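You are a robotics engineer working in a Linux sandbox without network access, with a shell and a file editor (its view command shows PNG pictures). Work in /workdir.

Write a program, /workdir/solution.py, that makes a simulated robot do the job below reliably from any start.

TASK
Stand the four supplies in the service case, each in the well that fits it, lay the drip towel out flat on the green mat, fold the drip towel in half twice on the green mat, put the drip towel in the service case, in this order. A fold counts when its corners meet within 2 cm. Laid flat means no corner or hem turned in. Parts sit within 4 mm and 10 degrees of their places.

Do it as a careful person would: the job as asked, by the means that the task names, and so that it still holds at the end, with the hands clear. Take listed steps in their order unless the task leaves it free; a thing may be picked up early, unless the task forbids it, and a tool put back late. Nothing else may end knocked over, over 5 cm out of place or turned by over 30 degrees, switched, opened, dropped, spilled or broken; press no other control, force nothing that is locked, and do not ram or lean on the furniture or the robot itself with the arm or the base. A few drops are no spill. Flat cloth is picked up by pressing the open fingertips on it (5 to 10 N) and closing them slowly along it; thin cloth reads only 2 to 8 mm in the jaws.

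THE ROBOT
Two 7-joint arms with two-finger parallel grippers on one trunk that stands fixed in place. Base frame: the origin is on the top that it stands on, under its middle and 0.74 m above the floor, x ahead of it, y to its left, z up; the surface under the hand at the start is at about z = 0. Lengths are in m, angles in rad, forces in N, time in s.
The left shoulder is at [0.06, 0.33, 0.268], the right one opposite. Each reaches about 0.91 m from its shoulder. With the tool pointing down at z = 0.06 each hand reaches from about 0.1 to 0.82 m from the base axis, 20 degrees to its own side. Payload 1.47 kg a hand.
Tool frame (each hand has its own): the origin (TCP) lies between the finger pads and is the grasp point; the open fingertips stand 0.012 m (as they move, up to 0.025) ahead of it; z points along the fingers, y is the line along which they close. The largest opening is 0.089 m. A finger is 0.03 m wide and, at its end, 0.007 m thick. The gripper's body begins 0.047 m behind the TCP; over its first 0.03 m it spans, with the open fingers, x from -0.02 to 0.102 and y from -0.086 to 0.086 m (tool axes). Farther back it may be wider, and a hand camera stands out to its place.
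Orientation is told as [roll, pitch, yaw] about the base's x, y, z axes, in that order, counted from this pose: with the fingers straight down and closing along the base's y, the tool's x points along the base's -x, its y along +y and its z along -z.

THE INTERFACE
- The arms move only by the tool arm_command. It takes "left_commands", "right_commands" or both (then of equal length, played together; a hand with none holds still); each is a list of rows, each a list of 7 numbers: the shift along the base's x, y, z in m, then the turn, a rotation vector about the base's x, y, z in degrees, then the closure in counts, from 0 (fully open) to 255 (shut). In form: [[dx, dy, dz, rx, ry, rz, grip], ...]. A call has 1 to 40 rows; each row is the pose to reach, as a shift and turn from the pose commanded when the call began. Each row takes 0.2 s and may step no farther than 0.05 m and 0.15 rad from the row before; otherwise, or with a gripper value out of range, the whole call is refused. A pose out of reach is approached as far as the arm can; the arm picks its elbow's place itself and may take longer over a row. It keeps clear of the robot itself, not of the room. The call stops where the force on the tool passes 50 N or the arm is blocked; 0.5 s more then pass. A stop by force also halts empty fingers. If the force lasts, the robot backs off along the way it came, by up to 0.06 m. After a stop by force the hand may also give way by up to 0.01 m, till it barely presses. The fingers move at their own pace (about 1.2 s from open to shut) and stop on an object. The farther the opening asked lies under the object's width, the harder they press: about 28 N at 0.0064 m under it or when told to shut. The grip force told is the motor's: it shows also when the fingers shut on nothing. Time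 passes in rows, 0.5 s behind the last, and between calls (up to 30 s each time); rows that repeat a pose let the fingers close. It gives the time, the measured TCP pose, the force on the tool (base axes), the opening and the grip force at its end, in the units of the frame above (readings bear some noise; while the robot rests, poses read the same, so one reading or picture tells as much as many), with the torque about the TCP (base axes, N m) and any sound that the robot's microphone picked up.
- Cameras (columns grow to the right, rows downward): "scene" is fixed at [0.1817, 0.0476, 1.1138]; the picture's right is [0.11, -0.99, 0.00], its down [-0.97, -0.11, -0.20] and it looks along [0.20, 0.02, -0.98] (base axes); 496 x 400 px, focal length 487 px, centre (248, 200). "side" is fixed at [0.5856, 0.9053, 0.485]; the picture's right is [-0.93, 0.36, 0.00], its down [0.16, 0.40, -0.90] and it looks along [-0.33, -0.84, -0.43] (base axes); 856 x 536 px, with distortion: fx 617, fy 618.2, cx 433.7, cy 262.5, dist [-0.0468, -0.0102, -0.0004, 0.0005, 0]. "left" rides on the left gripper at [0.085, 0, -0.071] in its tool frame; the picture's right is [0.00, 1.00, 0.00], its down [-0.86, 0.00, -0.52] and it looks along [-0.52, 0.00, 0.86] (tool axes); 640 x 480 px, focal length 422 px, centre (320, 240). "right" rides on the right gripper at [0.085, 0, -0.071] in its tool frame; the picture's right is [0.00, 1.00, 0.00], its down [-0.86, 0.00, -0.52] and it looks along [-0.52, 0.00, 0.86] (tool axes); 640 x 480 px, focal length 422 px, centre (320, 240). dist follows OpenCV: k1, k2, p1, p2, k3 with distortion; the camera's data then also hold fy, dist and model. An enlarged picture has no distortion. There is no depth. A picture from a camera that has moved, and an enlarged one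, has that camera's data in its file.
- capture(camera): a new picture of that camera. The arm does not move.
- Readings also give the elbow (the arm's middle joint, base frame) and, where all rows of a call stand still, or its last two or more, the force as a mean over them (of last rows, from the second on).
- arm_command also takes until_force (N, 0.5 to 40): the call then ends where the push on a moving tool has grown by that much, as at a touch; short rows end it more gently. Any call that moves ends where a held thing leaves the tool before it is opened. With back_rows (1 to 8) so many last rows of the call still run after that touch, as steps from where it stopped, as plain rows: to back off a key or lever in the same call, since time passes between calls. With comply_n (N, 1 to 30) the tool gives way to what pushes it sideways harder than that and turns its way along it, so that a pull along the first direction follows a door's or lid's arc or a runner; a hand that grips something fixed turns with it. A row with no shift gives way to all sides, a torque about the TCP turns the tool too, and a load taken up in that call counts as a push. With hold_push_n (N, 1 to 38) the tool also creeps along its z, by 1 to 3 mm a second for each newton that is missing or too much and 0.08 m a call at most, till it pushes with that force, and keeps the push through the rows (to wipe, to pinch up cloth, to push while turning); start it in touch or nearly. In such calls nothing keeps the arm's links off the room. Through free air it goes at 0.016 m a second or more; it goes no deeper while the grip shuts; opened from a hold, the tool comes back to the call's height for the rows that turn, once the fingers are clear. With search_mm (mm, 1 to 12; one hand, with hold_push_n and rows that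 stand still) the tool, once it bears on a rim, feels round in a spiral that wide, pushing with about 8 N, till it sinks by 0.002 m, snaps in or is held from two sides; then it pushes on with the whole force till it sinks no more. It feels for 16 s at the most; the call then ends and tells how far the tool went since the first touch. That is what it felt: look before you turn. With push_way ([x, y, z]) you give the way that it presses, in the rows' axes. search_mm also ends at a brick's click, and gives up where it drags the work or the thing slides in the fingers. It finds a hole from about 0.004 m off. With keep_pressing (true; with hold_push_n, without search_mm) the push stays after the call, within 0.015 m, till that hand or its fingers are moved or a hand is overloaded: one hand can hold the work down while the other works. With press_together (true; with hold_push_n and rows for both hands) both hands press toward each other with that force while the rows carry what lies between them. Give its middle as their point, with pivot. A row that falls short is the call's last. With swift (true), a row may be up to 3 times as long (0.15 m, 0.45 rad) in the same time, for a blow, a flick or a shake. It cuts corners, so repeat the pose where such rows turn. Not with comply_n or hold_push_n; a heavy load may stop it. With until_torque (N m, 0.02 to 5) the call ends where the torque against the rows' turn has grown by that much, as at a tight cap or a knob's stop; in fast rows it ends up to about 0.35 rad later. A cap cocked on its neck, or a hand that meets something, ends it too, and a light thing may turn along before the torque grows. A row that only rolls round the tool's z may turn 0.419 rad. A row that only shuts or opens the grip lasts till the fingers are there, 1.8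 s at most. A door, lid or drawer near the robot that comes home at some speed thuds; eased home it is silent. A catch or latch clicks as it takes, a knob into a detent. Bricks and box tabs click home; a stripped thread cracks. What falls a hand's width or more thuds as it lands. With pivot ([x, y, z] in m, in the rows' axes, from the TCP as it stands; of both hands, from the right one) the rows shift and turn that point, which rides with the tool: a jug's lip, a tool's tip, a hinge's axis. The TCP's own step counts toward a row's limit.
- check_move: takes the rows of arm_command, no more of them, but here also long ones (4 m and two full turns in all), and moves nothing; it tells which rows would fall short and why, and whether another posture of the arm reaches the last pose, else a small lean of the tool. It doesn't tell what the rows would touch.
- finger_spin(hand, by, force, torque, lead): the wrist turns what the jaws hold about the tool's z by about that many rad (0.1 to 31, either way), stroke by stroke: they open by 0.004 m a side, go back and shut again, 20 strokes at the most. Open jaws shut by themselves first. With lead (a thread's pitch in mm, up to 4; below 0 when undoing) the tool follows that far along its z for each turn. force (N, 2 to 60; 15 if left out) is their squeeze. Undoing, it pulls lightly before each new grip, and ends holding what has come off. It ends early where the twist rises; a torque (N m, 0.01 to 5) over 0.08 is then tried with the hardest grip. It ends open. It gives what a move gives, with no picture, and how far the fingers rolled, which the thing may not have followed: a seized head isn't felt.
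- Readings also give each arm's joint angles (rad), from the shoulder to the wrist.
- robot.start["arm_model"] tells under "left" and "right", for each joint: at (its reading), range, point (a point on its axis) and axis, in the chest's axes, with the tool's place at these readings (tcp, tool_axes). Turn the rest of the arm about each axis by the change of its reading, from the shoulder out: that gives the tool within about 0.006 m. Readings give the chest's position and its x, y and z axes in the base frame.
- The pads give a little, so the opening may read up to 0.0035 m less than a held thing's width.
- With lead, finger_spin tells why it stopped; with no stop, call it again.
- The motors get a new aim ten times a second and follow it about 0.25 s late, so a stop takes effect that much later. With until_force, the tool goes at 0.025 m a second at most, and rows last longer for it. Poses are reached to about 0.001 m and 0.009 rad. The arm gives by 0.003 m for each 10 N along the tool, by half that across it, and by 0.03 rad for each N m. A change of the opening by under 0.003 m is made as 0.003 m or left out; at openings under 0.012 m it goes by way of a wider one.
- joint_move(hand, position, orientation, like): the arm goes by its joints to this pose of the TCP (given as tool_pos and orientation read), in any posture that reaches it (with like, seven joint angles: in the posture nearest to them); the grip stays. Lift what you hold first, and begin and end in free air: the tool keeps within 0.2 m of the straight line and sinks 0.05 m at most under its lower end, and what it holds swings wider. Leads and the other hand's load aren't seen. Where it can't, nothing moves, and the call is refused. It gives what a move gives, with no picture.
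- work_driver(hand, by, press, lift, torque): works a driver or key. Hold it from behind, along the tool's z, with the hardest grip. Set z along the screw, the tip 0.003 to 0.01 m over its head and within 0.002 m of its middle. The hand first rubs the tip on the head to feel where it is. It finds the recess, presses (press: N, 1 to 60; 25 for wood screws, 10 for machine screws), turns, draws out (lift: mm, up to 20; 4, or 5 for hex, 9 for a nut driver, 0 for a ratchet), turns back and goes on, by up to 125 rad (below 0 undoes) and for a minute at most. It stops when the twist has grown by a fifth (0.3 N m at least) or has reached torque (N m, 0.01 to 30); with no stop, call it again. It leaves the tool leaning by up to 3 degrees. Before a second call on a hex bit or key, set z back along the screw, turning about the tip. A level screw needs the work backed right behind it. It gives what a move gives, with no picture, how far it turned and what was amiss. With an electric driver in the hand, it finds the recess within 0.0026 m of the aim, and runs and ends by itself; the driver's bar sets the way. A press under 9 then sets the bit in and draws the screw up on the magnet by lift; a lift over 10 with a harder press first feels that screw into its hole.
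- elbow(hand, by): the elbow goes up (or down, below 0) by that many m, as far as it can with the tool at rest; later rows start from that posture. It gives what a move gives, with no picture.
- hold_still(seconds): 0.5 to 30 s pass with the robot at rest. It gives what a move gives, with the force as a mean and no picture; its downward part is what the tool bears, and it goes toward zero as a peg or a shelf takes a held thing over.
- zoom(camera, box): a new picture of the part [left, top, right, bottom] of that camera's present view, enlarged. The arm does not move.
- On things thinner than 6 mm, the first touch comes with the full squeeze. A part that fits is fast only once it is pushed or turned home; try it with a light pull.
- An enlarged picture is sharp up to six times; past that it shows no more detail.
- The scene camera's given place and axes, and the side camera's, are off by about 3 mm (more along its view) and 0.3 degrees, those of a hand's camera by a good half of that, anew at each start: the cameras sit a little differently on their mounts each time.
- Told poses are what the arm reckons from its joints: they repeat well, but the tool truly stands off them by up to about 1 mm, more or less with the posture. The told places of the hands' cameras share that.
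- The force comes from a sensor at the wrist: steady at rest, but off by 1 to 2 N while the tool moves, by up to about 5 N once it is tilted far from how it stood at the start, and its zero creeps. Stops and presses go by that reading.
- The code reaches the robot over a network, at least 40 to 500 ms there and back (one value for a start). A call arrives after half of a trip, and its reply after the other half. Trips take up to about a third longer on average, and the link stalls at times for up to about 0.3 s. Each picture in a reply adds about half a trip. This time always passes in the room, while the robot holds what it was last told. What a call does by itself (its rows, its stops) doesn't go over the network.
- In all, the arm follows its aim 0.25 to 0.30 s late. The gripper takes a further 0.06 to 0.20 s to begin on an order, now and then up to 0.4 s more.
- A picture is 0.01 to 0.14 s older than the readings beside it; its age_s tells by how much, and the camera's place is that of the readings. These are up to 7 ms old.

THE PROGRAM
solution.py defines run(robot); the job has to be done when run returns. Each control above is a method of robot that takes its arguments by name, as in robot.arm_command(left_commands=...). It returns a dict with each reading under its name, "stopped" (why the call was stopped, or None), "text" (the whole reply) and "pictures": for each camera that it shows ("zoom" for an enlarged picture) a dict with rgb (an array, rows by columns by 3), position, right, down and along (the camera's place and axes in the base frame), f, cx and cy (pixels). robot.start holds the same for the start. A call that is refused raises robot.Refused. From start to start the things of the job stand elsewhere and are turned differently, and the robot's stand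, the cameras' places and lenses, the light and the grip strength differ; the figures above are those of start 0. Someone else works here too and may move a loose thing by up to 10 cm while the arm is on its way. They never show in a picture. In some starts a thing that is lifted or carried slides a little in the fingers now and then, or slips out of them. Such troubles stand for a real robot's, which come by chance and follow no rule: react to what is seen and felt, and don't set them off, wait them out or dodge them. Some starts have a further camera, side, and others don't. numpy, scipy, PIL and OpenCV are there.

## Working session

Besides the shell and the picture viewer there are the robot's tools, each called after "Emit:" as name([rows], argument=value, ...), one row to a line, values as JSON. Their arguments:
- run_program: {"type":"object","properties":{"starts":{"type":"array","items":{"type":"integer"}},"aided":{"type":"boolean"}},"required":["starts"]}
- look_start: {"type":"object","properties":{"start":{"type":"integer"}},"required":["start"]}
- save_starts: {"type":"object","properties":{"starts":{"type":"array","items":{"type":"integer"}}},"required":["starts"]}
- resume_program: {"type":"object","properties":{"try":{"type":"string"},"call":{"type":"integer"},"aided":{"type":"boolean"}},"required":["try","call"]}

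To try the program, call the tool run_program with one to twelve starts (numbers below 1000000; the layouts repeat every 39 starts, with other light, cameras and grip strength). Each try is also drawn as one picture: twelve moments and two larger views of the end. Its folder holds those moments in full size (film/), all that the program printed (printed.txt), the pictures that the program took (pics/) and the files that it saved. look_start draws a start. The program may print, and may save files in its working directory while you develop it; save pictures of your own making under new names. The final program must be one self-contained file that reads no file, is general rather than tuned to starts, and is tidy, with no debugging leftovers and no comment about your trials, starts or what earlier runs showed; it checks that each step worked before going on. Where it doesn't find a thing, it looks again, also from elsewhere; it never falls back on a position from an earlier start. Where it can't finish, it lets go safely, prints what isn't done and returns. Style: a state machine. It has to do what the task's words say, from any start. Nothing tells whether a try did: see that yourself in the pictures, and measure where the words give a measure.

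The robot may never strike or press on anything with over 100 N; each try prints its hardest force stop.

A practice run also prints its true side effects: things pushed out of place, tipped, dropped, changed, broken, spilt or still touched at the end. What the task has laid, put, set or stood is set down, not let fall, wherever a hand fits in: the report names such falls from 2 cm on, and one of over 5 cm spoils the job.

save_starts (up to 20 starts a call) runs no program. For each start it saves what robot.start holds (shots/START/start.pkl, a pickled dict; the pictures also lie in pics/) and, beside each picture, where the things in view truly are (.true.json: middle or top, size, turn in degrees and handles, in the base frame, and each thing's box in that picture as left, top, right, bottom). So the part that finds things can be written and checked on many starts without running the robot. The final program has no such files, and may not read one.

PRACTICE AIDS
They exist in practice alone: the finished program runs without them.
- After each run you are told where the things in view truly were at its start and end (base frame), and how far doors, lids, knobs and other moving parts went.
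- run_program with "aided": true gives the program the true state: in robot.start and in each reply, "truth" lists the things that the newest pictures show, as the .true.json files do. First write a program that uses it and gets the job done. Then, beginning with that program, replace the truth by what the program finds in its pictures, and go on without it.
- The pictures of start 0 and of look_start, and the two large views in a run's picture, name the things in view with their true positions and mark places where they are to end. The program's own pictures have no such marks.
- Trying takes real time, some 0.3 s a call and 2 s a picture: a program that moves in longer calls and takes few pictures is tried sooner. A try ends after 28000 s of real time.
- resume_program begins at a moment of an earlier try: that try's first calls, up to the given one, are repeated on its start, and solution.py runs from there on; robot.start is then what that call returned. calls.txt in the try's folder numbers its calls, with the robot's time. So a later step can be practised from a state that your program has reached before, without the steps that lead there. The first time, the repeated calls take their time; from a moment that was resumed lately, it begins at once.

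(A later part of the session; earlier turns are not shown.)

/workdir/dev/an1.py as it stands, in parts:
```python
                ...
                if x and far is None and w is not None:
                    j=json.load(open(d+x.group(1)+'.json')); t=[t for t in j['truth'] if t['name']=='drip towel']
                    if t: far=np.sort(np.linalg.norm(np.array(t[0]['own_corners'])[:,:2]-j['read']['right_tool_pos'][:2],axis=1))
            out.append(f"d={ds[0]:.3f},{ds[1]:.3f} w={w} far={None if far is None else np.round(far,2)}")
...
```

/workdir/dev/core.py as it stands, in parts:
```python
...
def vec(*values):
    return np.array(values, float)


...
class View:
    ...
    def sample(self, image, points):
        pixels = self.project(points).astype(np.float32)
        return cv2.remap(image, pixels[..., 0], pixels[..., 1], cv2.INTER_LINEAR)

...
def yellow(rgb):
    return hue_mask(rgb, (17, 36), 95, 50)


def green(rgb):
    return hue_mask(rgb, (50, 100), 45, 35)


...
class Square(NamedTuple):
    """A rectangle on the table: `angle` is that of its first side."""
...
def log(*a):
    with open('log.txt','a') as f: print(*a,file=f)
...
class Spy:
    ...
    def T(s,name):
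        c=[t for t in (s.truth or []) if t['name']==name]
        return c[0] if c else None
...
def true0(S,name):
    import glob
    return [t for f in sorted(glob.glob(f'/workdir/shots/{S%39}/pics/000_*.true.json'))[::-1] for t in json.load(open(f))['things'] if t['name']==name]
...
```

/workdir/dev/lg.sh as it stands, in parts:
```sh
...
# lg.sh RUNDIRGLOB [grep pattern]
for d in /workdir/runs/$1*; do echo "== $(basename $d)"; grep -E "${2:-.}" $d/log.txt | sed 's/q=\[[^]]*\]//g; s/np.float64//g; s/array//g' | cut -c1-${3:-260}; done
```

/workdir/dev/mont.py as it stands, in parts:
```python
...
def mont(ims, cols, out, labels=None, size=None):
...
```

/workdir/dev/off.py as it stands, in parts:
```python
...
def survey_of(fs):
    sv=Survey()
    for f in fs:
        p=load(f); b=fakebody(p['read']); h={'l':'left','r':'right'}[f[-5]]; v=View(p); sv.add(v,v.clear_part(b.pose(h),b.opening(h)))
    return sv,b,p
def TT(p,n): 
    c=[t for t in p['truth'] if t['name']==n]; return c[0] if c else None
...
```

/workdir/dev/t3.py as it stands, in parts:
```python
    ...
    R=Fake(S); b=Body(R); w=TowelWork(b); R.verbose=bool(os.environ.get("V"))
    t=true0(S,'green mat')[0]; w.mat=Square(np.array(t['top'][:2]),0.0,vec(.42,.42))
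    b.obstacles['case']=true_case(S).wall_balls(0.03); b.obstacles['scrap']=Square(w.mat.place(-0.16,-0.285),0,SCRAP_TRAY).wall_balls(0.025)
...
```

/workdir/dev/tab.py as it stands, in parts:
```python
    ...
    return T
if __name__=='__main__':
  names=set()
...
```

View /workdir/dev/m0.png

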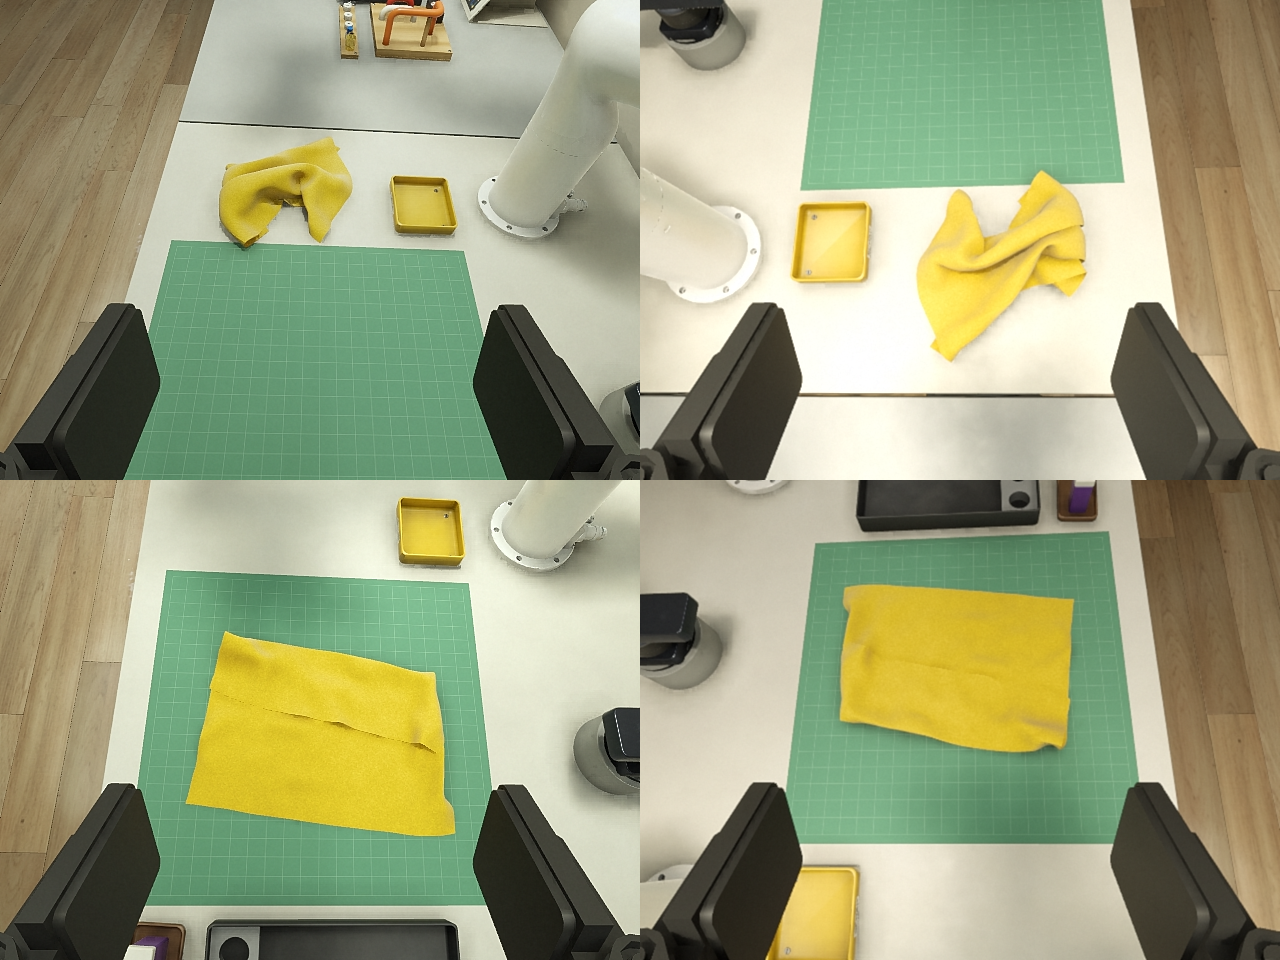

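```bash
cd /workdir/dev; cat > st1.py <<'E'
from off import *
import matplotlib; matplotlib.use('Agg')
d='/workdir/runs/023_start3/'
def detail(rgb,s0,s1):
    g=np.log(rgb[...,:2].astype(np.float32).sum(2)+10)
    return cv2.GaussianBlur(g,(0,0),s0)-cv2.GaussianBlur(g,(0,0),s1)
sv,b,p=survey_of([d+'x006_watch_l.png',d+'x007_watch_r.png'])
c=0.001; X,Y=np.mgrid[0.15:0.6:c,-0.28:0.2:c]
def ortho(v,z,off=(0,0)):
    P=np.dstack([X+off[0],Y+off[1],np.full(X.shape,z)]); return v.sample(v.rgb.astype(np.float32),P)
A=ortho(sv.views[0][0],0.001); B=ortho(sv.views[1][0],0.001)
a=detail(A,0.8,4); b_=detail(B,0.8,4)
cv2.imwrite('m0.png',np.clip(128+np.hstack([a,b_])*4000,0,255).astype(np.uint8).repeat(2,0).repeat(2,1))
E
python3 st1.py
```

```text
Traceback (most recent call last):
  File "/workdir/dev/st1.py", line 2, in <module>
    import matplotlib; matplotlib.use('Agg')
    ^^^^^^^^^^^^^^^^^
ModuleNotFoundError: No module named 'matplotlib'
```

View /workdir/dev/m0.png

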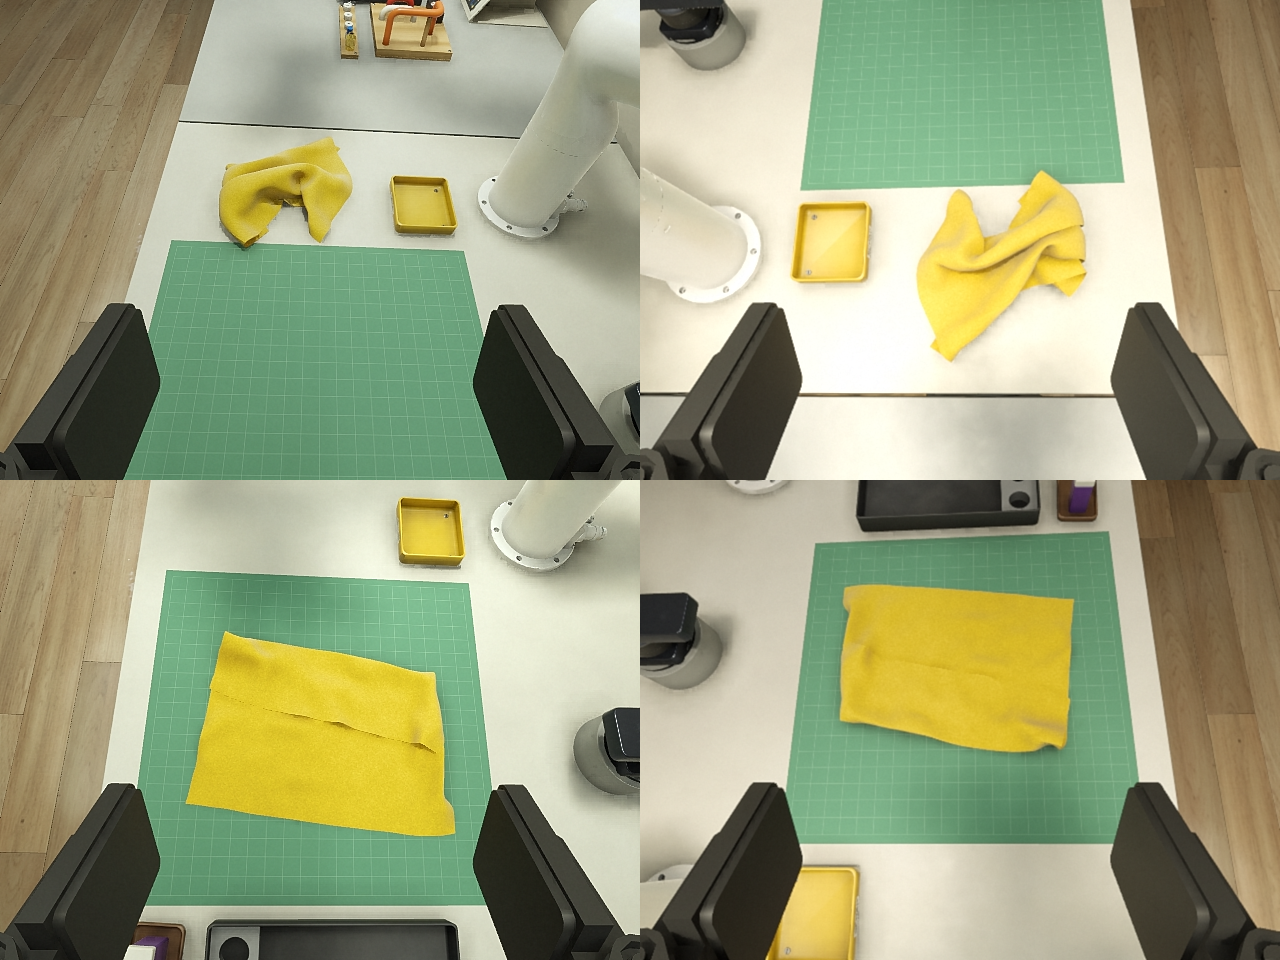

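```bash
cd /workdir/dev; sed -i '/matplotlib/d' st1.py; cat >> st1.py <<'E'
def ncc(a,b,s):
    G=lambda x:cv2.GaussianBlur(x,(0,0),s)
    return G(a*b)/np.sqrt(G(a*a)*G(b*b)+1e-12)
m=cv2.erode(((yellow(A.astype(np.uint8))>0.5)&(yellow(B.astype(np.uint8))>0.5)).astype(np.uint8),np.ones((15,15)))>0
nz=lambda a:a/np.sqrt(cv2.GaussianBlur(a*a,(0,0),5)+1e-8)
a,b_=nz(a),nz(b_)
S=np.array([[ (a*np.roll(b_,(i,j),(0,1)))[m].mean() for j in range(-8,9)] for i in range(-5,6)]); print(np.round(S*100).astype(int))
i0=np.unravel_index(S.argmax(),S.shape)[0]-5
zs=np.arange(-0.006,0.025,0.001); V=[]
for z in zs:
    V.append(ncc(nz(detail(ortho(sv.views[0][0],z),0.8,4)),nz(detail(ortho(sv.views[1][0],z,(-i0*c,0)),0.8,4)),7))
V=np.array(V); H=zs[V.argmax(0)]
im=cv2.applyColorMap(np.uint8((H+0.006)/0.031*255),cv2.COLORMAP_TURBO)
cv2.imwrite('m0.png',np.hstack([np.clip(128+a*40,0,255).astype(np.uint8)[...,None].repeat(3,2),im,np.uint8(np.clip(V.max(0),0,1)*255)[...,None].repeat(3,2)]))
E
python3 st1.py
```

```text
[[ 5  5  4  4  3  1  1  1  1  0  0 -1 -2 -2 -1 -1 -1]
 [ 5  5  4  4  3  1  0  0  1  1  0 -1 -2 -2 -2 -1 -1]
 [ 5  4  4  3  2  1  0  0  1  1  0 -1 -2 -3 -2 -2 -2]
 [ 4  3  3  2  1  0  0  0  1  1  1  0 -2 -3 -3 -2 -2]
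 [ 3  3  2  1  0 -1 -1  0  1  1  1  0 -1 -2 -2 -2 -2]
 [ 4  4  4  3  1 -1 -1 -1  1  1  1  0 -1 -2 -2 -2 -1]
 [ 8 11 13 12  9  4  1  0  0  0  0 -1 -2 -2 -2 -2 -2]
 [15 21 27 28 22 13  5  1  0  0 -1 -2 -2 -3 -2 -2 -2]
 [19 28 37 39 32 20  8  1 -1 -1 -2 -2 -3 -3 -3 -3 -3]
 [17 26 34 36 30 18  7  0 -2 -2 -2 -2 -3 -3 -3 -3 -3]
 [11 16 20 22 18 10  2 -2 -2 -2 -1 -1 -2 -2 -3 -3 -3]]
```

View /workdir/dev/m0.png

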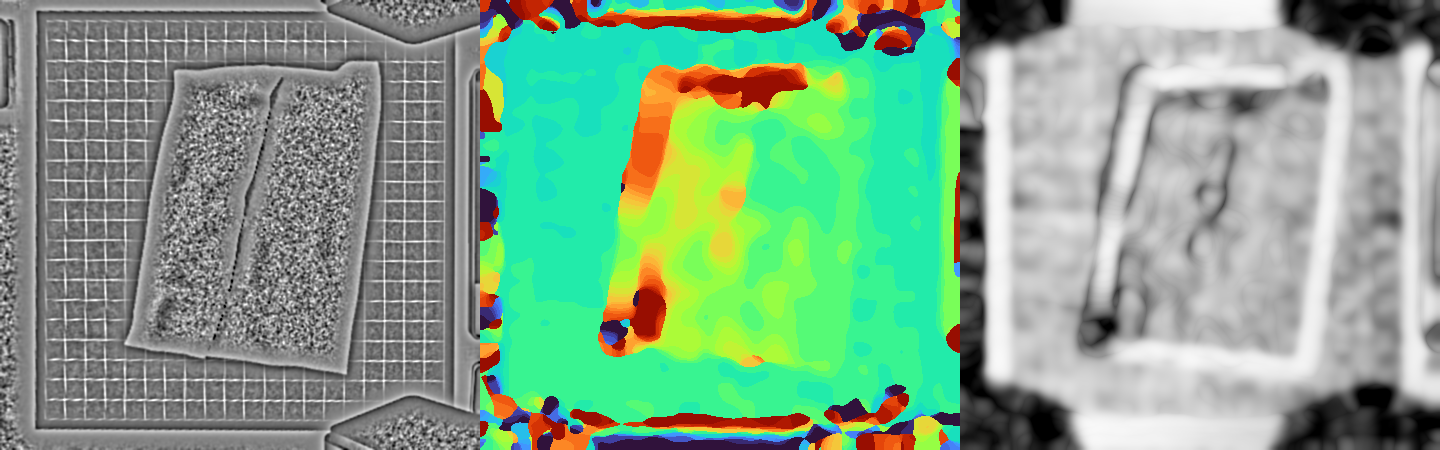

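```bash
cd /workdir/dev; cat > st2.py <<'E'
from off import *
def blur(im,s): return cv2.GaussianBlur(im,(0,0),s)
CELL=0.001
def grain(rgb,mask):
    g=np.log(rgb[...,:2].sum(2)+10)
    d=(blur(g*mask,0.9)/(blur(mask,0.9)+1e-3)-blur(g*mask,3.5)/(blur(mask,3.5)+1e-3))*mask
    s=1.5*np.median(np.abs(d[mask>0]))+1e-6 if mask.any() else 1
    return np.tanh(d/(1.5*s)).astype(np.float32)
def relief(sv,mat,centre):
    lo=np.minimum(mat.centre-0.22,centre-0.24); hi=np.maximum(mat.centre+0.22,centre+0.24)
    X,Y=np.mgrid[lo[0]:hi[0]:CELL,lo[1]:hi[1]:CELL].astype(np.float32); P=np.dstack([X,Y,0*X])
    G=[];M=[];T=[]
    for v,clear in sv.views:
        rgb=v.sample(v.rgb.astype(np.float32),P); c=v.sample(clear,P)>0.99
        m=cv2.erode(np.float32((v.sample(green(v.rgb),P)>0.5)&c),np.ones((7,7))); M.append(m); G.append(grain(rgb,m))
        m=cv2.erode(np.float32((v.sample(yellow(v.rgb),P)>0.5)&c),np.ones((5,5))); T.append(grain(rgb,m))
    # registration
    a,b=blur(G[0],1),blur(G[1],1); R=9
    S=cv2.matchTemplate(b,a[R:-R,R:-R],cv2.TM_CCORR); i,j=np.unravel_index(S.argmax(),S.shape)
    W=np.float32([[1,0,j-R],[0,1,i-R]])
    try: cc,W=cv2.findTransformECC(a,b,W,cv2.MOTION_AFFINE,(3,25,1e-4),np.uint8(M[1]),3)
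    except cv2.error: cc=-1
    T[1]=cv2.warpAffine(T[1],W,T[1].shape[::-1],flags=cv2.INTER_LINEAR|cv2.WARP_INVERSE_MAP)
    zs=np.r_[-0.002:0.016:0.001,0.016:0.06:0.0015]; V=[]
    for z in zs:
        L=[]
        for (v,_),t in zip(sv.views,T):
            k=z/(v.eye[2]-z); L.append(cv2.remap(t,np.float32((Y+(Y-v.eye[1])*k-lo[1])/CELL),np.float32((X+(X-v.eye[0])*k-lo[0])/CELL),cv2.INTER_LINEAR))
        sm=lambda x:blur(cv2.resize(x,None,fx=1/3,fy=1/3,interpolation=cv2.INTER_AREA),2)
        V.append(sm(L[0]*L[1])/(np.sqrt(sm(L[0]**2)*sm(L[1]**2))+0.03))
    V=np.array(V); Wt=np.exp(25*(V-V.max(0))); k=V.argmax(0); Wt*=np.abs(zs[:,None,None]-zs[k])<0.0031
    return lo,(Wt*zs[:,None,None]).sum(0)/Wt.sum(0),V.max(0),cc,W,cv2.resize(sv.views[0][0].sample(sv.views[0][0].rgb,P),V.shape[:0:-1],interpolation=cv2.INTER_AREA),sv.views[0][0].sample(sv.views[0][0].rgb,P)
def pairs(d):
    fs=sorted(glob.glob(d+'x*_?.png')); return [(a,b) for a,b in zip(fs,fs[1:]) if a[-5]=='l' and b[-5]=='r' and a.split('_')[-2]==b.split('_')[-2] and a.split('_')[-2] in('watch','fold')]
if __name__=='__main__':
    from mont import mont
    ims=[];labs=[]
    for S in map(int,sys.argv[2].split(',')):
        d=f'/workdir/runs/{sys.argv[1]}_start{S}/'; t=true0(S,'green mat')[0]; mat=Square(np.array(t['top'][:2]),0.0,vec(.42,.42))
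        for k,fs in enumerate(pairs(d)):
            if len(sys.argv)>3 and str(k) not in sys.argv[3].split(','): continue
            sv,b,p=survey_of(fs); tw=TT(p,'drip towel'); c=np.array(tw['centre'][:2]); t0=time.time()
            lo,H,Q,cc,W,small,rgb=relief(sv,mat,c)
            im=cv2.applyColorMap(np.uint8(np.clip(H/0.016,0,1)*255),cv2.COLORMAP_TURBO); im[Q<0.3]=60; im=cv2.resize(im,rgb.shape[1::-1],interpolation=cv2.INTER_NEAREST); rgb=np.ascontiguousarray(rgb[...,::-1])
            for q in tw['own_corners']:
                for x in (im,rgb): cv2.circle(x,tuple(int(u) for u in ((np.array(q[:2])-lo)/CELL)[::-1]),5,(255,0,255),2)
            i,j=((c-lo)/CELL).astype(int); cut=lambda x:x[max(i-200,0):i+200,max(j-200,0):j+200][::-1,::-1]
            ims+=[cut(rgb),cut(im)]; labs+=[f"{S}/{k} {tw['lies_open']}",f"cc{cc:.2f} q{np.median(Q[Q>0.2]):.2f}"]
            print(S,k,round(cc,2),W[:,2],round(time.time()-t0,1))
    mont(ims,8,'/workdir/dev/m0.png',labs,(240,240))
E
python3 st2.py 023 3,5,4 >/dev/null
```

```text
(no output)
```

View /workdir/dev/m0.png

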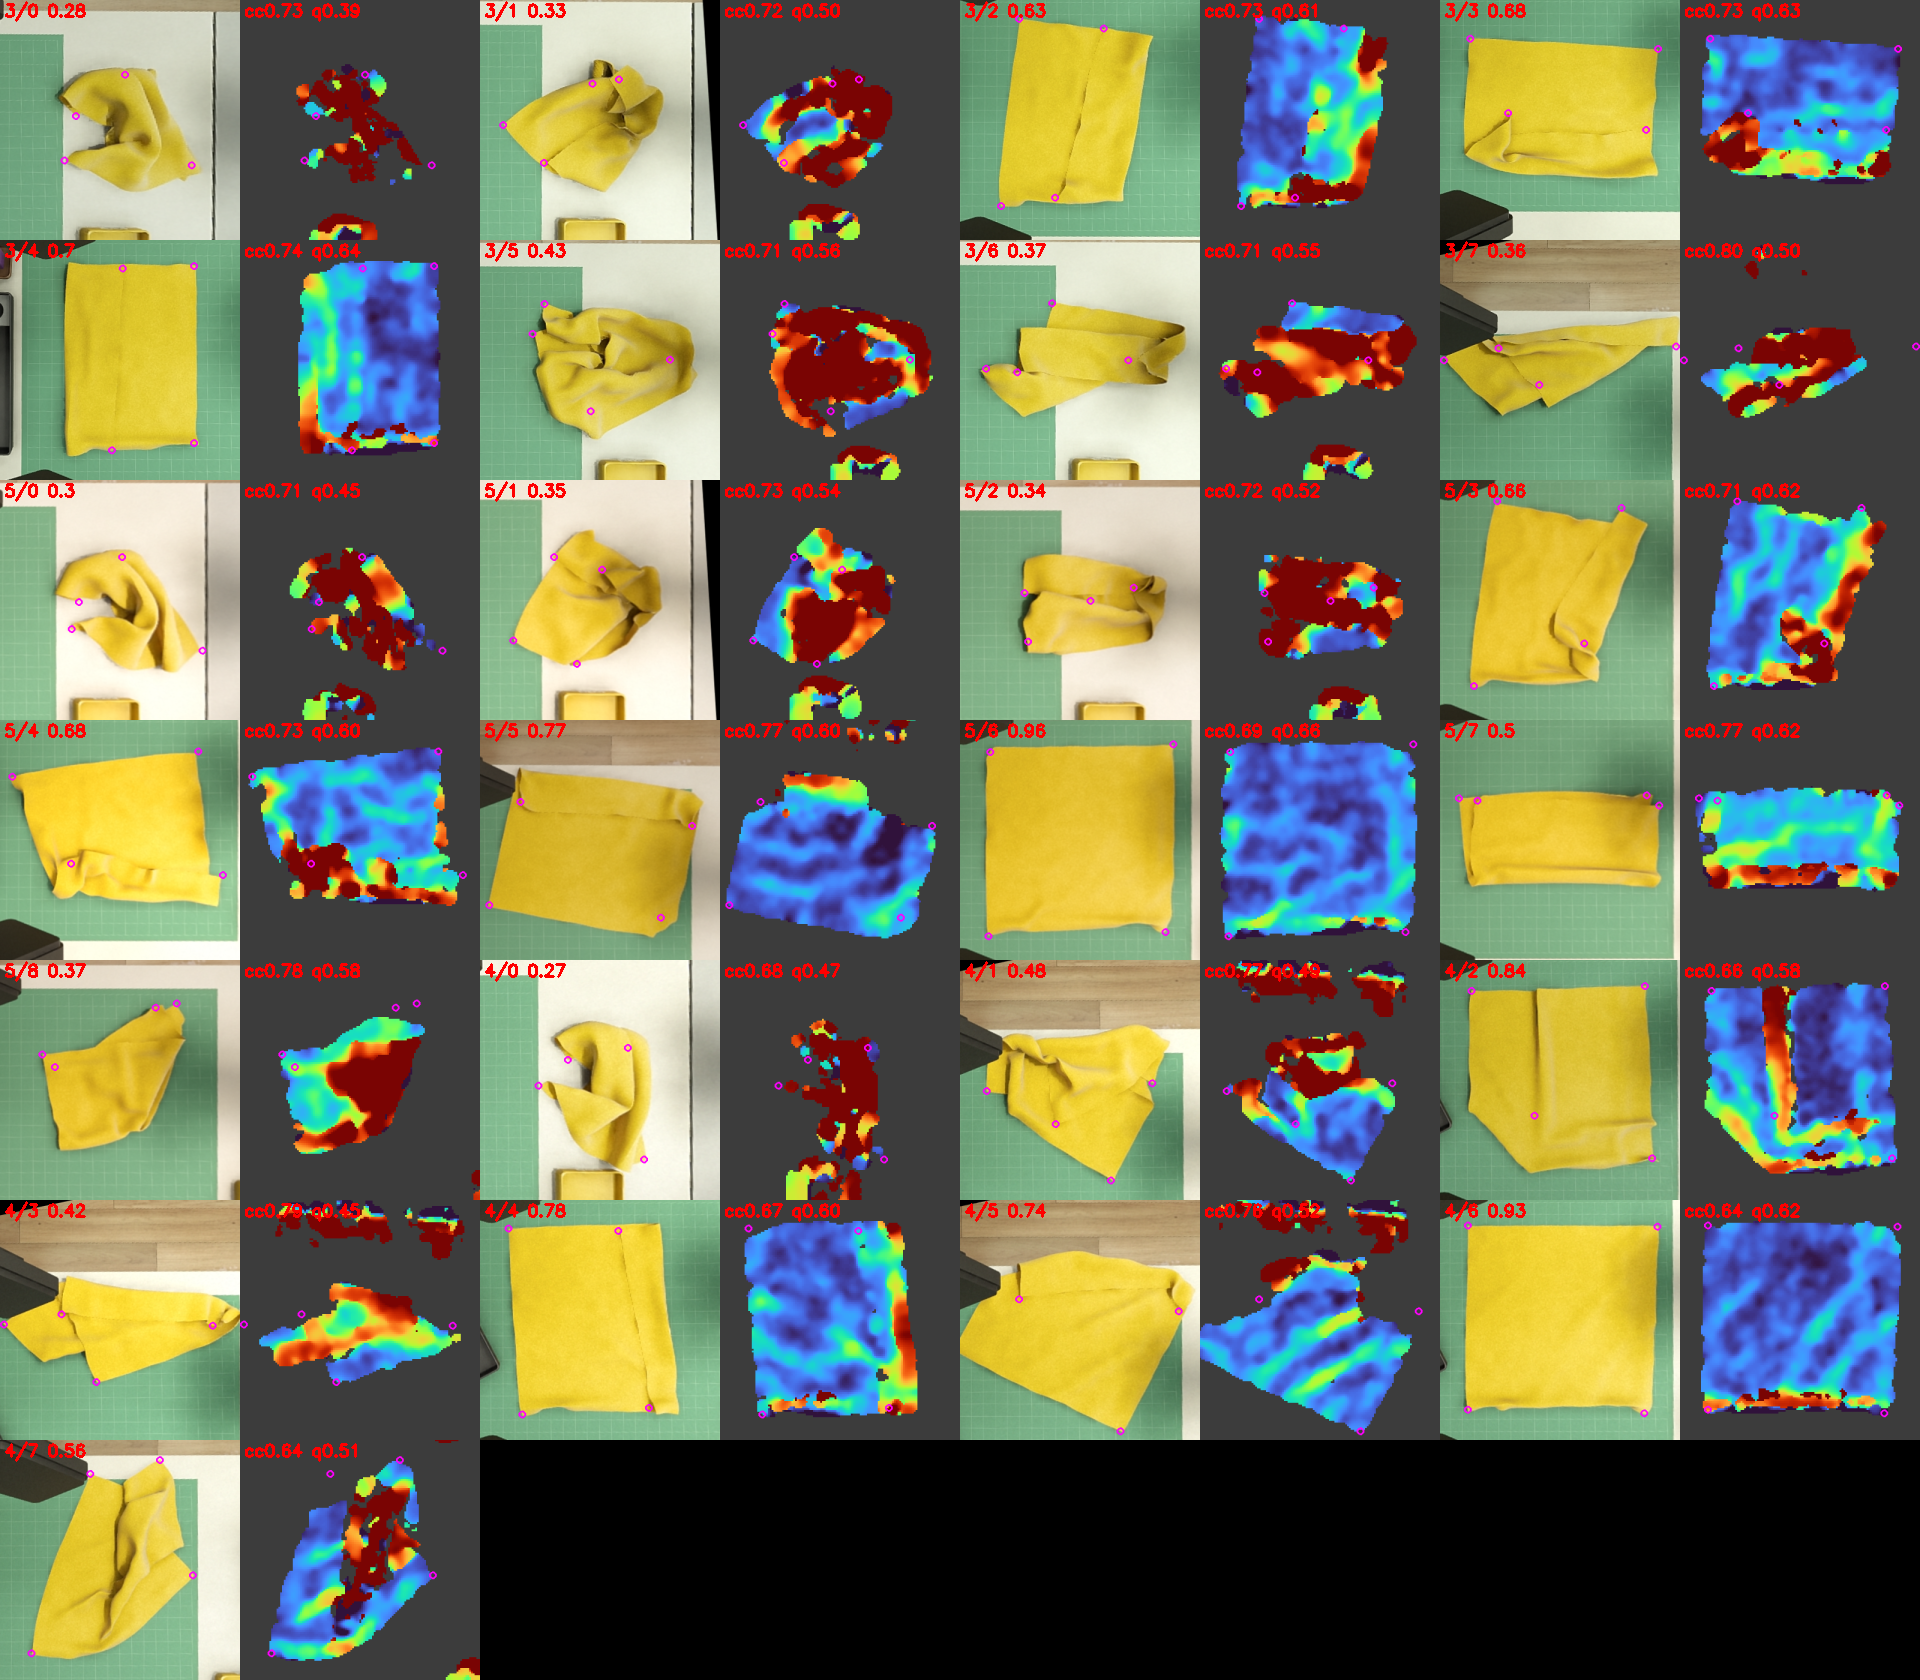

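```bash
cd /workdir/dev; sed -i "s/mont(ims,8,'\/workdir\/dev\/m0.png',labs,(240,240))/mont(ims,int(os.environ.get('C',8)),'\/workdir\/dev\/m0.png',labs,(1920\/\/int(os.environ.get('C',8)),)*2)/" st2.py; C=6 python3 st2.py 023 16,6 2,3,4,5,6 >/dev/null; grep -E "^(towel|fold|stowed|pinched|hung|letgo|act)" ../runs/023_start{16,6,5}/log.txt | cut -c1-190 | grep -v "pinched\|hung" | sed 's/.*023_//' | grep -E "fold|stow|0\.9" 
```

```text
start16/log.txt:towel2 0.95 top 0.015 z [2, 6, 1, 1] d [300, 289, 311, 314, 435, 424] [[523, 48], [223, 37], [208, -252], [519, -266]]
start16/log.txt:towel3 0.96 top 0.012 z [1, 6, 1, 1] d [298, 295, 314, 310, 433, 427] [[524, 55], [226, 45], [216, -250], [530, -255]]
start16/log.txt:towel4 0.96 top 0.016 z [2, 3, 1, 1] d [307, 292, 311, 312, 434, 430] [[515, 63], [209, 36], [220, -256], [531, -249]]
start16/log.txt:act fold [[0.364, 0.037], [0.38, -0.231]]
start16/log.txt:fold1 0.53 top 0.024 z [1, 1, 10, 3] d [37, 309, 41, 288, 327, 271] [[518, 1], [543, -26], [440, -317], [439, -276]]
start16/log.txt:act fold2 [[0.36, -0.121], [0.477, -0.159]]
start16/log.txt:fold2 0.26 top 0.036 z [4, 2, 1, 1] d [21, 7, 30, 28, 19, 24] [[476, -153], [469, -173], [476, -172], [449, -159]]
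start16/log.txt:act stow [[0.358, -0.083]]
start16/log.txt:stowed 0.26 top 0.032 z [9, 15, 5, 5] d [15, 4, 18, 5, 15, 17] [[246, 183], [231, 186], [231, 182], [248, 188]]
start6/log.txt:towel3 0.97 top 0.013 z [5, 1, 1, 1] d [303, 303, 314, 311, 438, 433] [[528, 131], [225, 130], [213, -173], [527, -180]]
start6/log.txt:act fold [[0.379, 0.106], [0.377, -0.159]]
start6/log.txt:fold1 0.53 top 0.023 z [5, 15, 5, 3] d [38, 312, 28, 314, 333, 295] [[426, 158], [458, 138], [451, -174], [430, -156]]
start6/log.txt:act fold2 [[0.441, -0.008], [0.318, -0.009]]
start6/log.txt:fold2 0.27 top 0.026 z [1, 1, 13, 7] d [23, 5, 29, 29, 26, 24] [[465, 85], [459, 107], [462, 111], [438, 95]]
start6/log.txt:act stow [[0.355, 0.008]]
start6/log.txt:stowed 0.27 top 0.03 z [5, 5, 15, 10] d [30, 4, 27, 22, 34, 24] [[324, 256], [351, 243], [354, 241], [344, 266]]
start5/log.txt:towel6 0.96 top 0.016 z [1, 10, 2, 1] d [306, 305, 312, 295, 443, 418] [[217, 196], [523, 193], [536, -112], [224, -99]]
start5/log.txt:act fold [[0.379, 0.178], [0.385, -0.089]]
start5/log.txt:fold1 0.5 top 0.024 z [1, 12, 4, 18] d [31, 303, 27, 313, 334, 282] [[429, 216], [425, 185], [417, -118], [434, -97]]
start5/log.txt:act fold2 [[0.421, 0.048], [0.31, 0.047]]
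start5/log.txt:fold2 0.37 top 0.032 z [1, 1, 4, 21] d [230, 29, 204, 36, 240, 196] [[553, -74], [447, 130], [468, 150], [546, -39]]
start5/log.txt:act stow [[0.361, 0.035]]
start5/log.txt:stowed 0.33 top 0.067 z [10, 5, 11, 67] d [197, 36, 178, 43, 220, 154] [[215, 263], [397, 338], [428, 319], [254, 280]]
```

View /workdir/dev/m0.png

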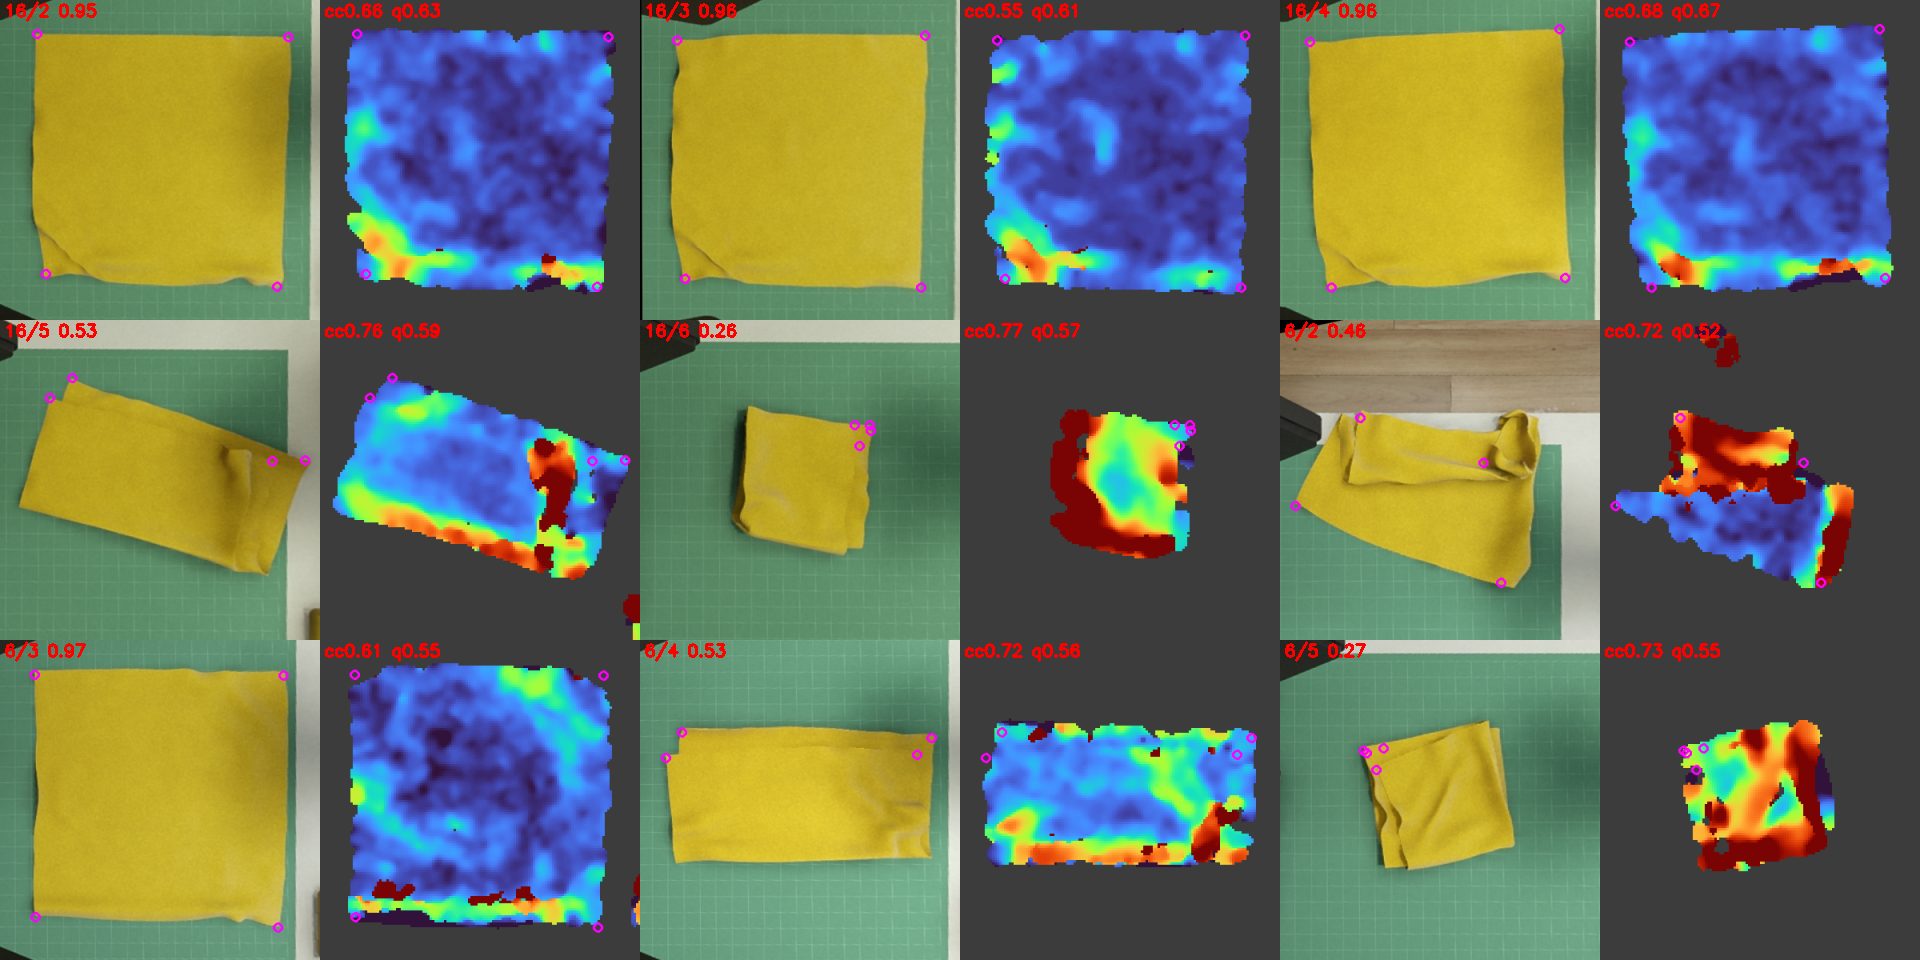

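```bash
cd /workdir; for s in 6 16 5; do echo == $s; awk '/^act fold \[/{f=1} f{print} /^fold1/{exit}' runs/023_start$s/log.txt | sed 's/q=\[[^]]*\]//g' | grep -v "joint\|x0" | cut -c1-260; done; echo; awk '/^act fold|^towel/{f=1} f{print} /^fold1/{exit}' runs/018_start16/log.txt | sed 's/q=\[[^]]*\]//g' | cut -c1-260 | head -30
```

```text
== 6
act fold [[0.379, 0.106], [0.377, -0.159]]
enter 0.56 [('left', 1), ('right', 1)]
  #59 [154.2/631] arm_c4  | l [0.379 0.105 0.031] [-0.   -0.   -1.58] F=[ 0.1  0.1 -0.1] w=0.0345 g=0.0  | r [ 0.376 -0.159  0.032] [-0.   -0.03 -1.58] F=[-0.4  0.2  0. ] w=0.0345 g=0.2   
  #60 [160.9/666] arm_c6 {'hold_push_n': 7.0} | l [0.381 0.104 0.026] [ 0.   -0.01 -1.58] F=[0.3 0.  6.9] w=0.0021 g=28.4  | r [ 0.377 -0.158  0.026] [ 0.01 -0.02 -1.58] F=[-0.1  0.7  7.2] w=0.0032 g=6.5   
  #61 [162.0/675] arm_c2  | l [0.378 0.108 0.072] [-0.    0.01 -1.58] F=[ 0.1 -0.2 -0.1] w=0.0021 g=27.8  | r [ 0.376 -0.161  0.072] [-0.   -0.02 -1.58] F=[ 0.   0.2 -0.2] w=0.0028 g=5.3   
pinched ['left', 'right']
  #62 [165.6/701] arm_c14  | l [0.64  0.127 0.199] [ 0.59 -0.   -1.57] F=[-0.7  0.8 -0.1] w=0.0021 g=28.1  | r [ 0.64  -0.136  0.2  ] [ 0.58  0.   -1.57] F=[-0.6  0.2 -1. ] w=0.0023 g=4.7   
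hung [0.0021, 0.0023]
  #63 [169.5/728] arm_c16  | l [0.31  0.126 0.035] [-0.11  0.09 -1.57] F=[-0.3 -1.6  3.8] w=0.0021 g=28.1  | r [ 0.309 -0.139  0.033] [-0.12 -0.1  -1.56] F=[-0.1  0.7  0.5] w=0.0023 g=5.1   
letgo [0.0021, 0.0023]
  #64 [171.4/738] arm_c1  | l [0.31  0.126 0.035] [-0.11  0.09 -1.57] F=[ 0.2  0.  -0.1] w=0.0299 g=0.0  | r [ 0.309 -0.139  0.033] [-0.12 -0.1  -1.56] F=[0.3 0.1 0.3] w=0.0297 g=0.1   
  #65 [172.9/742] arm_c4  | l [0.31  0.13  0.129] [-0.11  0.09 -1.57] F=[ 0.3  0.  -0.1] w=0.0299 g=0.0  | r [ 0.31  -0.137  0.13 ] [-0.13 -0.1  -1.57] F=[0.  0.2 0.3] w=0.0297 g=0.1   
enter 0.13 [('right', 1)]
enter 0.29 [('left', 1)]
  #68 [182.8/754] arm_c1  | l [0.393 0.199 0.39 ] [0.09 0.83 1.63] F=[-0.6 -1.2  0. ] w=0.0883 g=0.2  | r [ 0.393 -0.169  0.389] [-0.09  0.83 -1.63] F=[ 0.3 -0.3  0. ] w=0.0883 g=0.0   
fold1 0.53 top 0.023 z [5, 15, 5, 3] d [38, 312, 28, 314, 333, 295] [[426, 158], [458, 138], [451, -174], [430, -156]]
== 16
act fold [[0.364, 0.037], [0.38, -0.231]]
enter 0.64 [('left', 1), ('right', 1)]
  #72 [181.6/593] arm_c4  | l [0.365 0.038 0.031] [-0.    0.   -1.53] F=[-0.1  0.   0. ] w=0.0337 g=0.1  | r [ 0.38  -0.231  0.032] [-0.   -0.02 -1.54] F=[-0.2 -0.3 -0.1] w=0.034 g=0.2   
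  #73 [188.2/634] arm_c6 {'hold_push_n': 7.0} | l [0.366 0.036 0.026] [ 0.   -0.   -1.54] F=[-0.6 -0.3  7.5] w=0.0024 g=9.5  | r [ 0.381 -0.23   0.026] [-0.   -0.01 -1.53] F=[-1.4  0.9  8. ] w=0.0036 g=4.3   
  #74 [189.8/645] arm_c2  | l [0.363 0.039 0.072] [-0.01  0.01 -1.54] F=[-0.2  0.4  0. ] w=0.002 g=8.4  | r [ 0.38  -0.232  0.073] [ 0.   -0.02 -1.53] F=[ 0.   0.  -0.3] w=0.0024 g=27.5   
pinched ['left', 'right']
  #75 [193.2/665] arm_c14  | l [0.637 0.03  0.2  ] [ 0.59 -0.   -1.57] F=[-0.5 -0.1 -0.2] w=0.0015 g=7.2  | r [ 0.643 -0.239  0.2  ] [ 0.59  0.   -1.57] F=[-0.2 -0.3 -0.6] w=0.002 g=28.3   
hung [0.0015, 0.002]
  #76 [196.7/687] arm_c16  | l [0.319 0.029 0.051] [ 0.    0.   -1.57] F=[-0.1  0.5 -0.3] w=0.0 g=0.0  | r [ 0.326 -0.239  0.052] [-0.11 -0.04 -1.57] F=[-0.3 -0.1  0.1] w=0.002 g=28.2  STOP stopped in row 15 (left hand): the held thing left the tool; the comma
  #77 [197.7/692] arm_c1  | l [0.306 0.029 0.033] [-0.    0.   -1.57] F=[ 0.   0.5 -0.2] w=0.0 g=0.1  | r [ 0.313 -0.239  0.033] [-0.13 -0.05 -1.57] F=[0.1 0.1 0.2] w=0.002 g=27.9   
letgo [0.0, 0.002]
  #78 [198.9/698] arm_c1  | l [0.306 0.029 0.033] [-0.    0.   -1.57] F=[0.  0.5 0. ] w=0.0299 g=0.1  | r [ 0.313 -0.239  0.033] [-0.13 -0.05 -1.57] F=[ 0.2 -0.2  0.1] w=0.0299 g=0.0   
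  #79 [200.6/703] arm_c4  | l [0.306 0.029 0.13 ] [ 0.   -0.   -1.57] F=[-0.1  0.2 -0.4] w=0.0299 g=0.0  | r [ 0.313 -0.239  0.13 ] [-0.13 -0.04 -1.57] F=[ 0.1  0.1 -0.5] w=0.0299 g=0.1   
enter 0.41 [('right', 1)]
enter 0.3 [('left', 1)]
  #82 [209.3/714] arm_c1  | l [0.393 0.099 0.389] [0.09 0.83 1.64] F=[-0.3  0.3 -0.4] w=0.0887 g=0.1  | r [ 0.393 -0.27   0.389] [-0.08  0.83 -1.64] F=[-0.1 -0.3 -0.3] w=0.0887 g=0.0   
fold1 0.53 top 0.024 z [1, 1, 10, 3] d [37, 309, 41, 288, 327, 271] [[518, 1], [543, -26], [440, -317], [439, -276]]
== 5
act fold [[0.379, 0.178], [0.385, -0.089]]
enter 0.5 [('left', 1), ('right', 1)]
  #106 [288.3/1055] arm_c4  | l [0.379 0.178 0.032] [-0.   -0.03  1.58] F=[0.1 0.  0.4] w=0.034 g=0.1  | r [ 0.385 -0.089  0.031] [-0.    0.    1.58] F=[-0.3 -0.3 -0.1] w=0.0337 g=0.1   
  #107 [295.0/1085] arm_c6 {'hold_push_n': 7.0} | l [0.38  0.177 0.026] [-0.   -0.02  1.58] F=[ 0.4 -0.9  6.6] w=0.0036 g=5.0  | r [ 0.386 -0.087  0.026] [-0.01 -0.    1.58] F=[-0.8  0.8  5.9] w=0.0024 g=7.3   
  #108 [296.7/1095] arm_c2  | l [0.378 0.179 0.072] [ 0.   -0.03  1.58] F=[ 0.4 -2.1  0.1] w=0.002 g=27.9  | r [ 0.384 -0.091  0.072] [0.   0.   1.57] F=[-0.3  2.  -0.6] w=0.0024 g=7.6   
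pinched ['left', 'right']
  #109 [300.6/1115] arm_c14  | l [0.639 0.179 0.2  ] [-0.59 -0.    1.57] F=[-0.1 -1.1  0.4] w=0.002 g=28.0  | r [ 0.642 -0.089  0.2  ] [-0.59 -0.    1.57] F=[-0.5  1.  -0.5] w=0.0024 g=6.7   
hung [0.002, 0.0024]
  #110 [304.6/1138] arm_c16  | l [0.307 0.179 0.034] [ 0.19 -0.11  1.56] F=[ 0.5 -2.3  0.6] w=0.002 g=28.2  | r [ 0.311 -0.088  0.033] [0.06 0.06 1.57] F=[-0.4  2.1  0.7] w=0.002 g=6.4   
letgo [0.002, 0.002]
  #111 [305.9/1144] arm_c1  | l [0.307 0.179 0.033] [ 0.19 -0.11  1.56] F=[0.  0.1 0.8] w=0.0299 g=0.1  | r [ 0.312 -0.089  0.033] [0.06 0.06 1.57] F=[-0.2 -0.3 -0.4] w=0.0304 g=0.1   
  #112 [307.5/1149] arm_c4  | l [0.308 0.179 0.13 ] [ 0.2  -0.11  1.56] F=[ 0.2 -0.1 -0.1] w=0.0299 g=0.1  | r [ 0.312 -0.089  0.13 ] [0.05 0.05 1.57] F=[-0.2 -0.2 -0.3] w=0.0299 g=0.1   
enter 0.29 [('right', 1)]
enter 0.17 [('left', 1)]
  #115 [316.1/1161] arm_c1  | l [0.394 0.25  0.39 ] [0.09 0.84 1.63] F=[ 0.3 -0.1  0.1] w=0.0887 g=0.0  | r [ 0.393 -0.119  0.39 ] [-0.09  0.83 -1.64] F=[-0.1 -0.5 -0.2] w=0.0887 g=0.0   
fold1 0.5 top 0.024 z [1, 12, 4, 18] d [31, 303, 27, 313, 334, 282] [[429, 216], [425, 185], [417, -118], [434, -97]]
```

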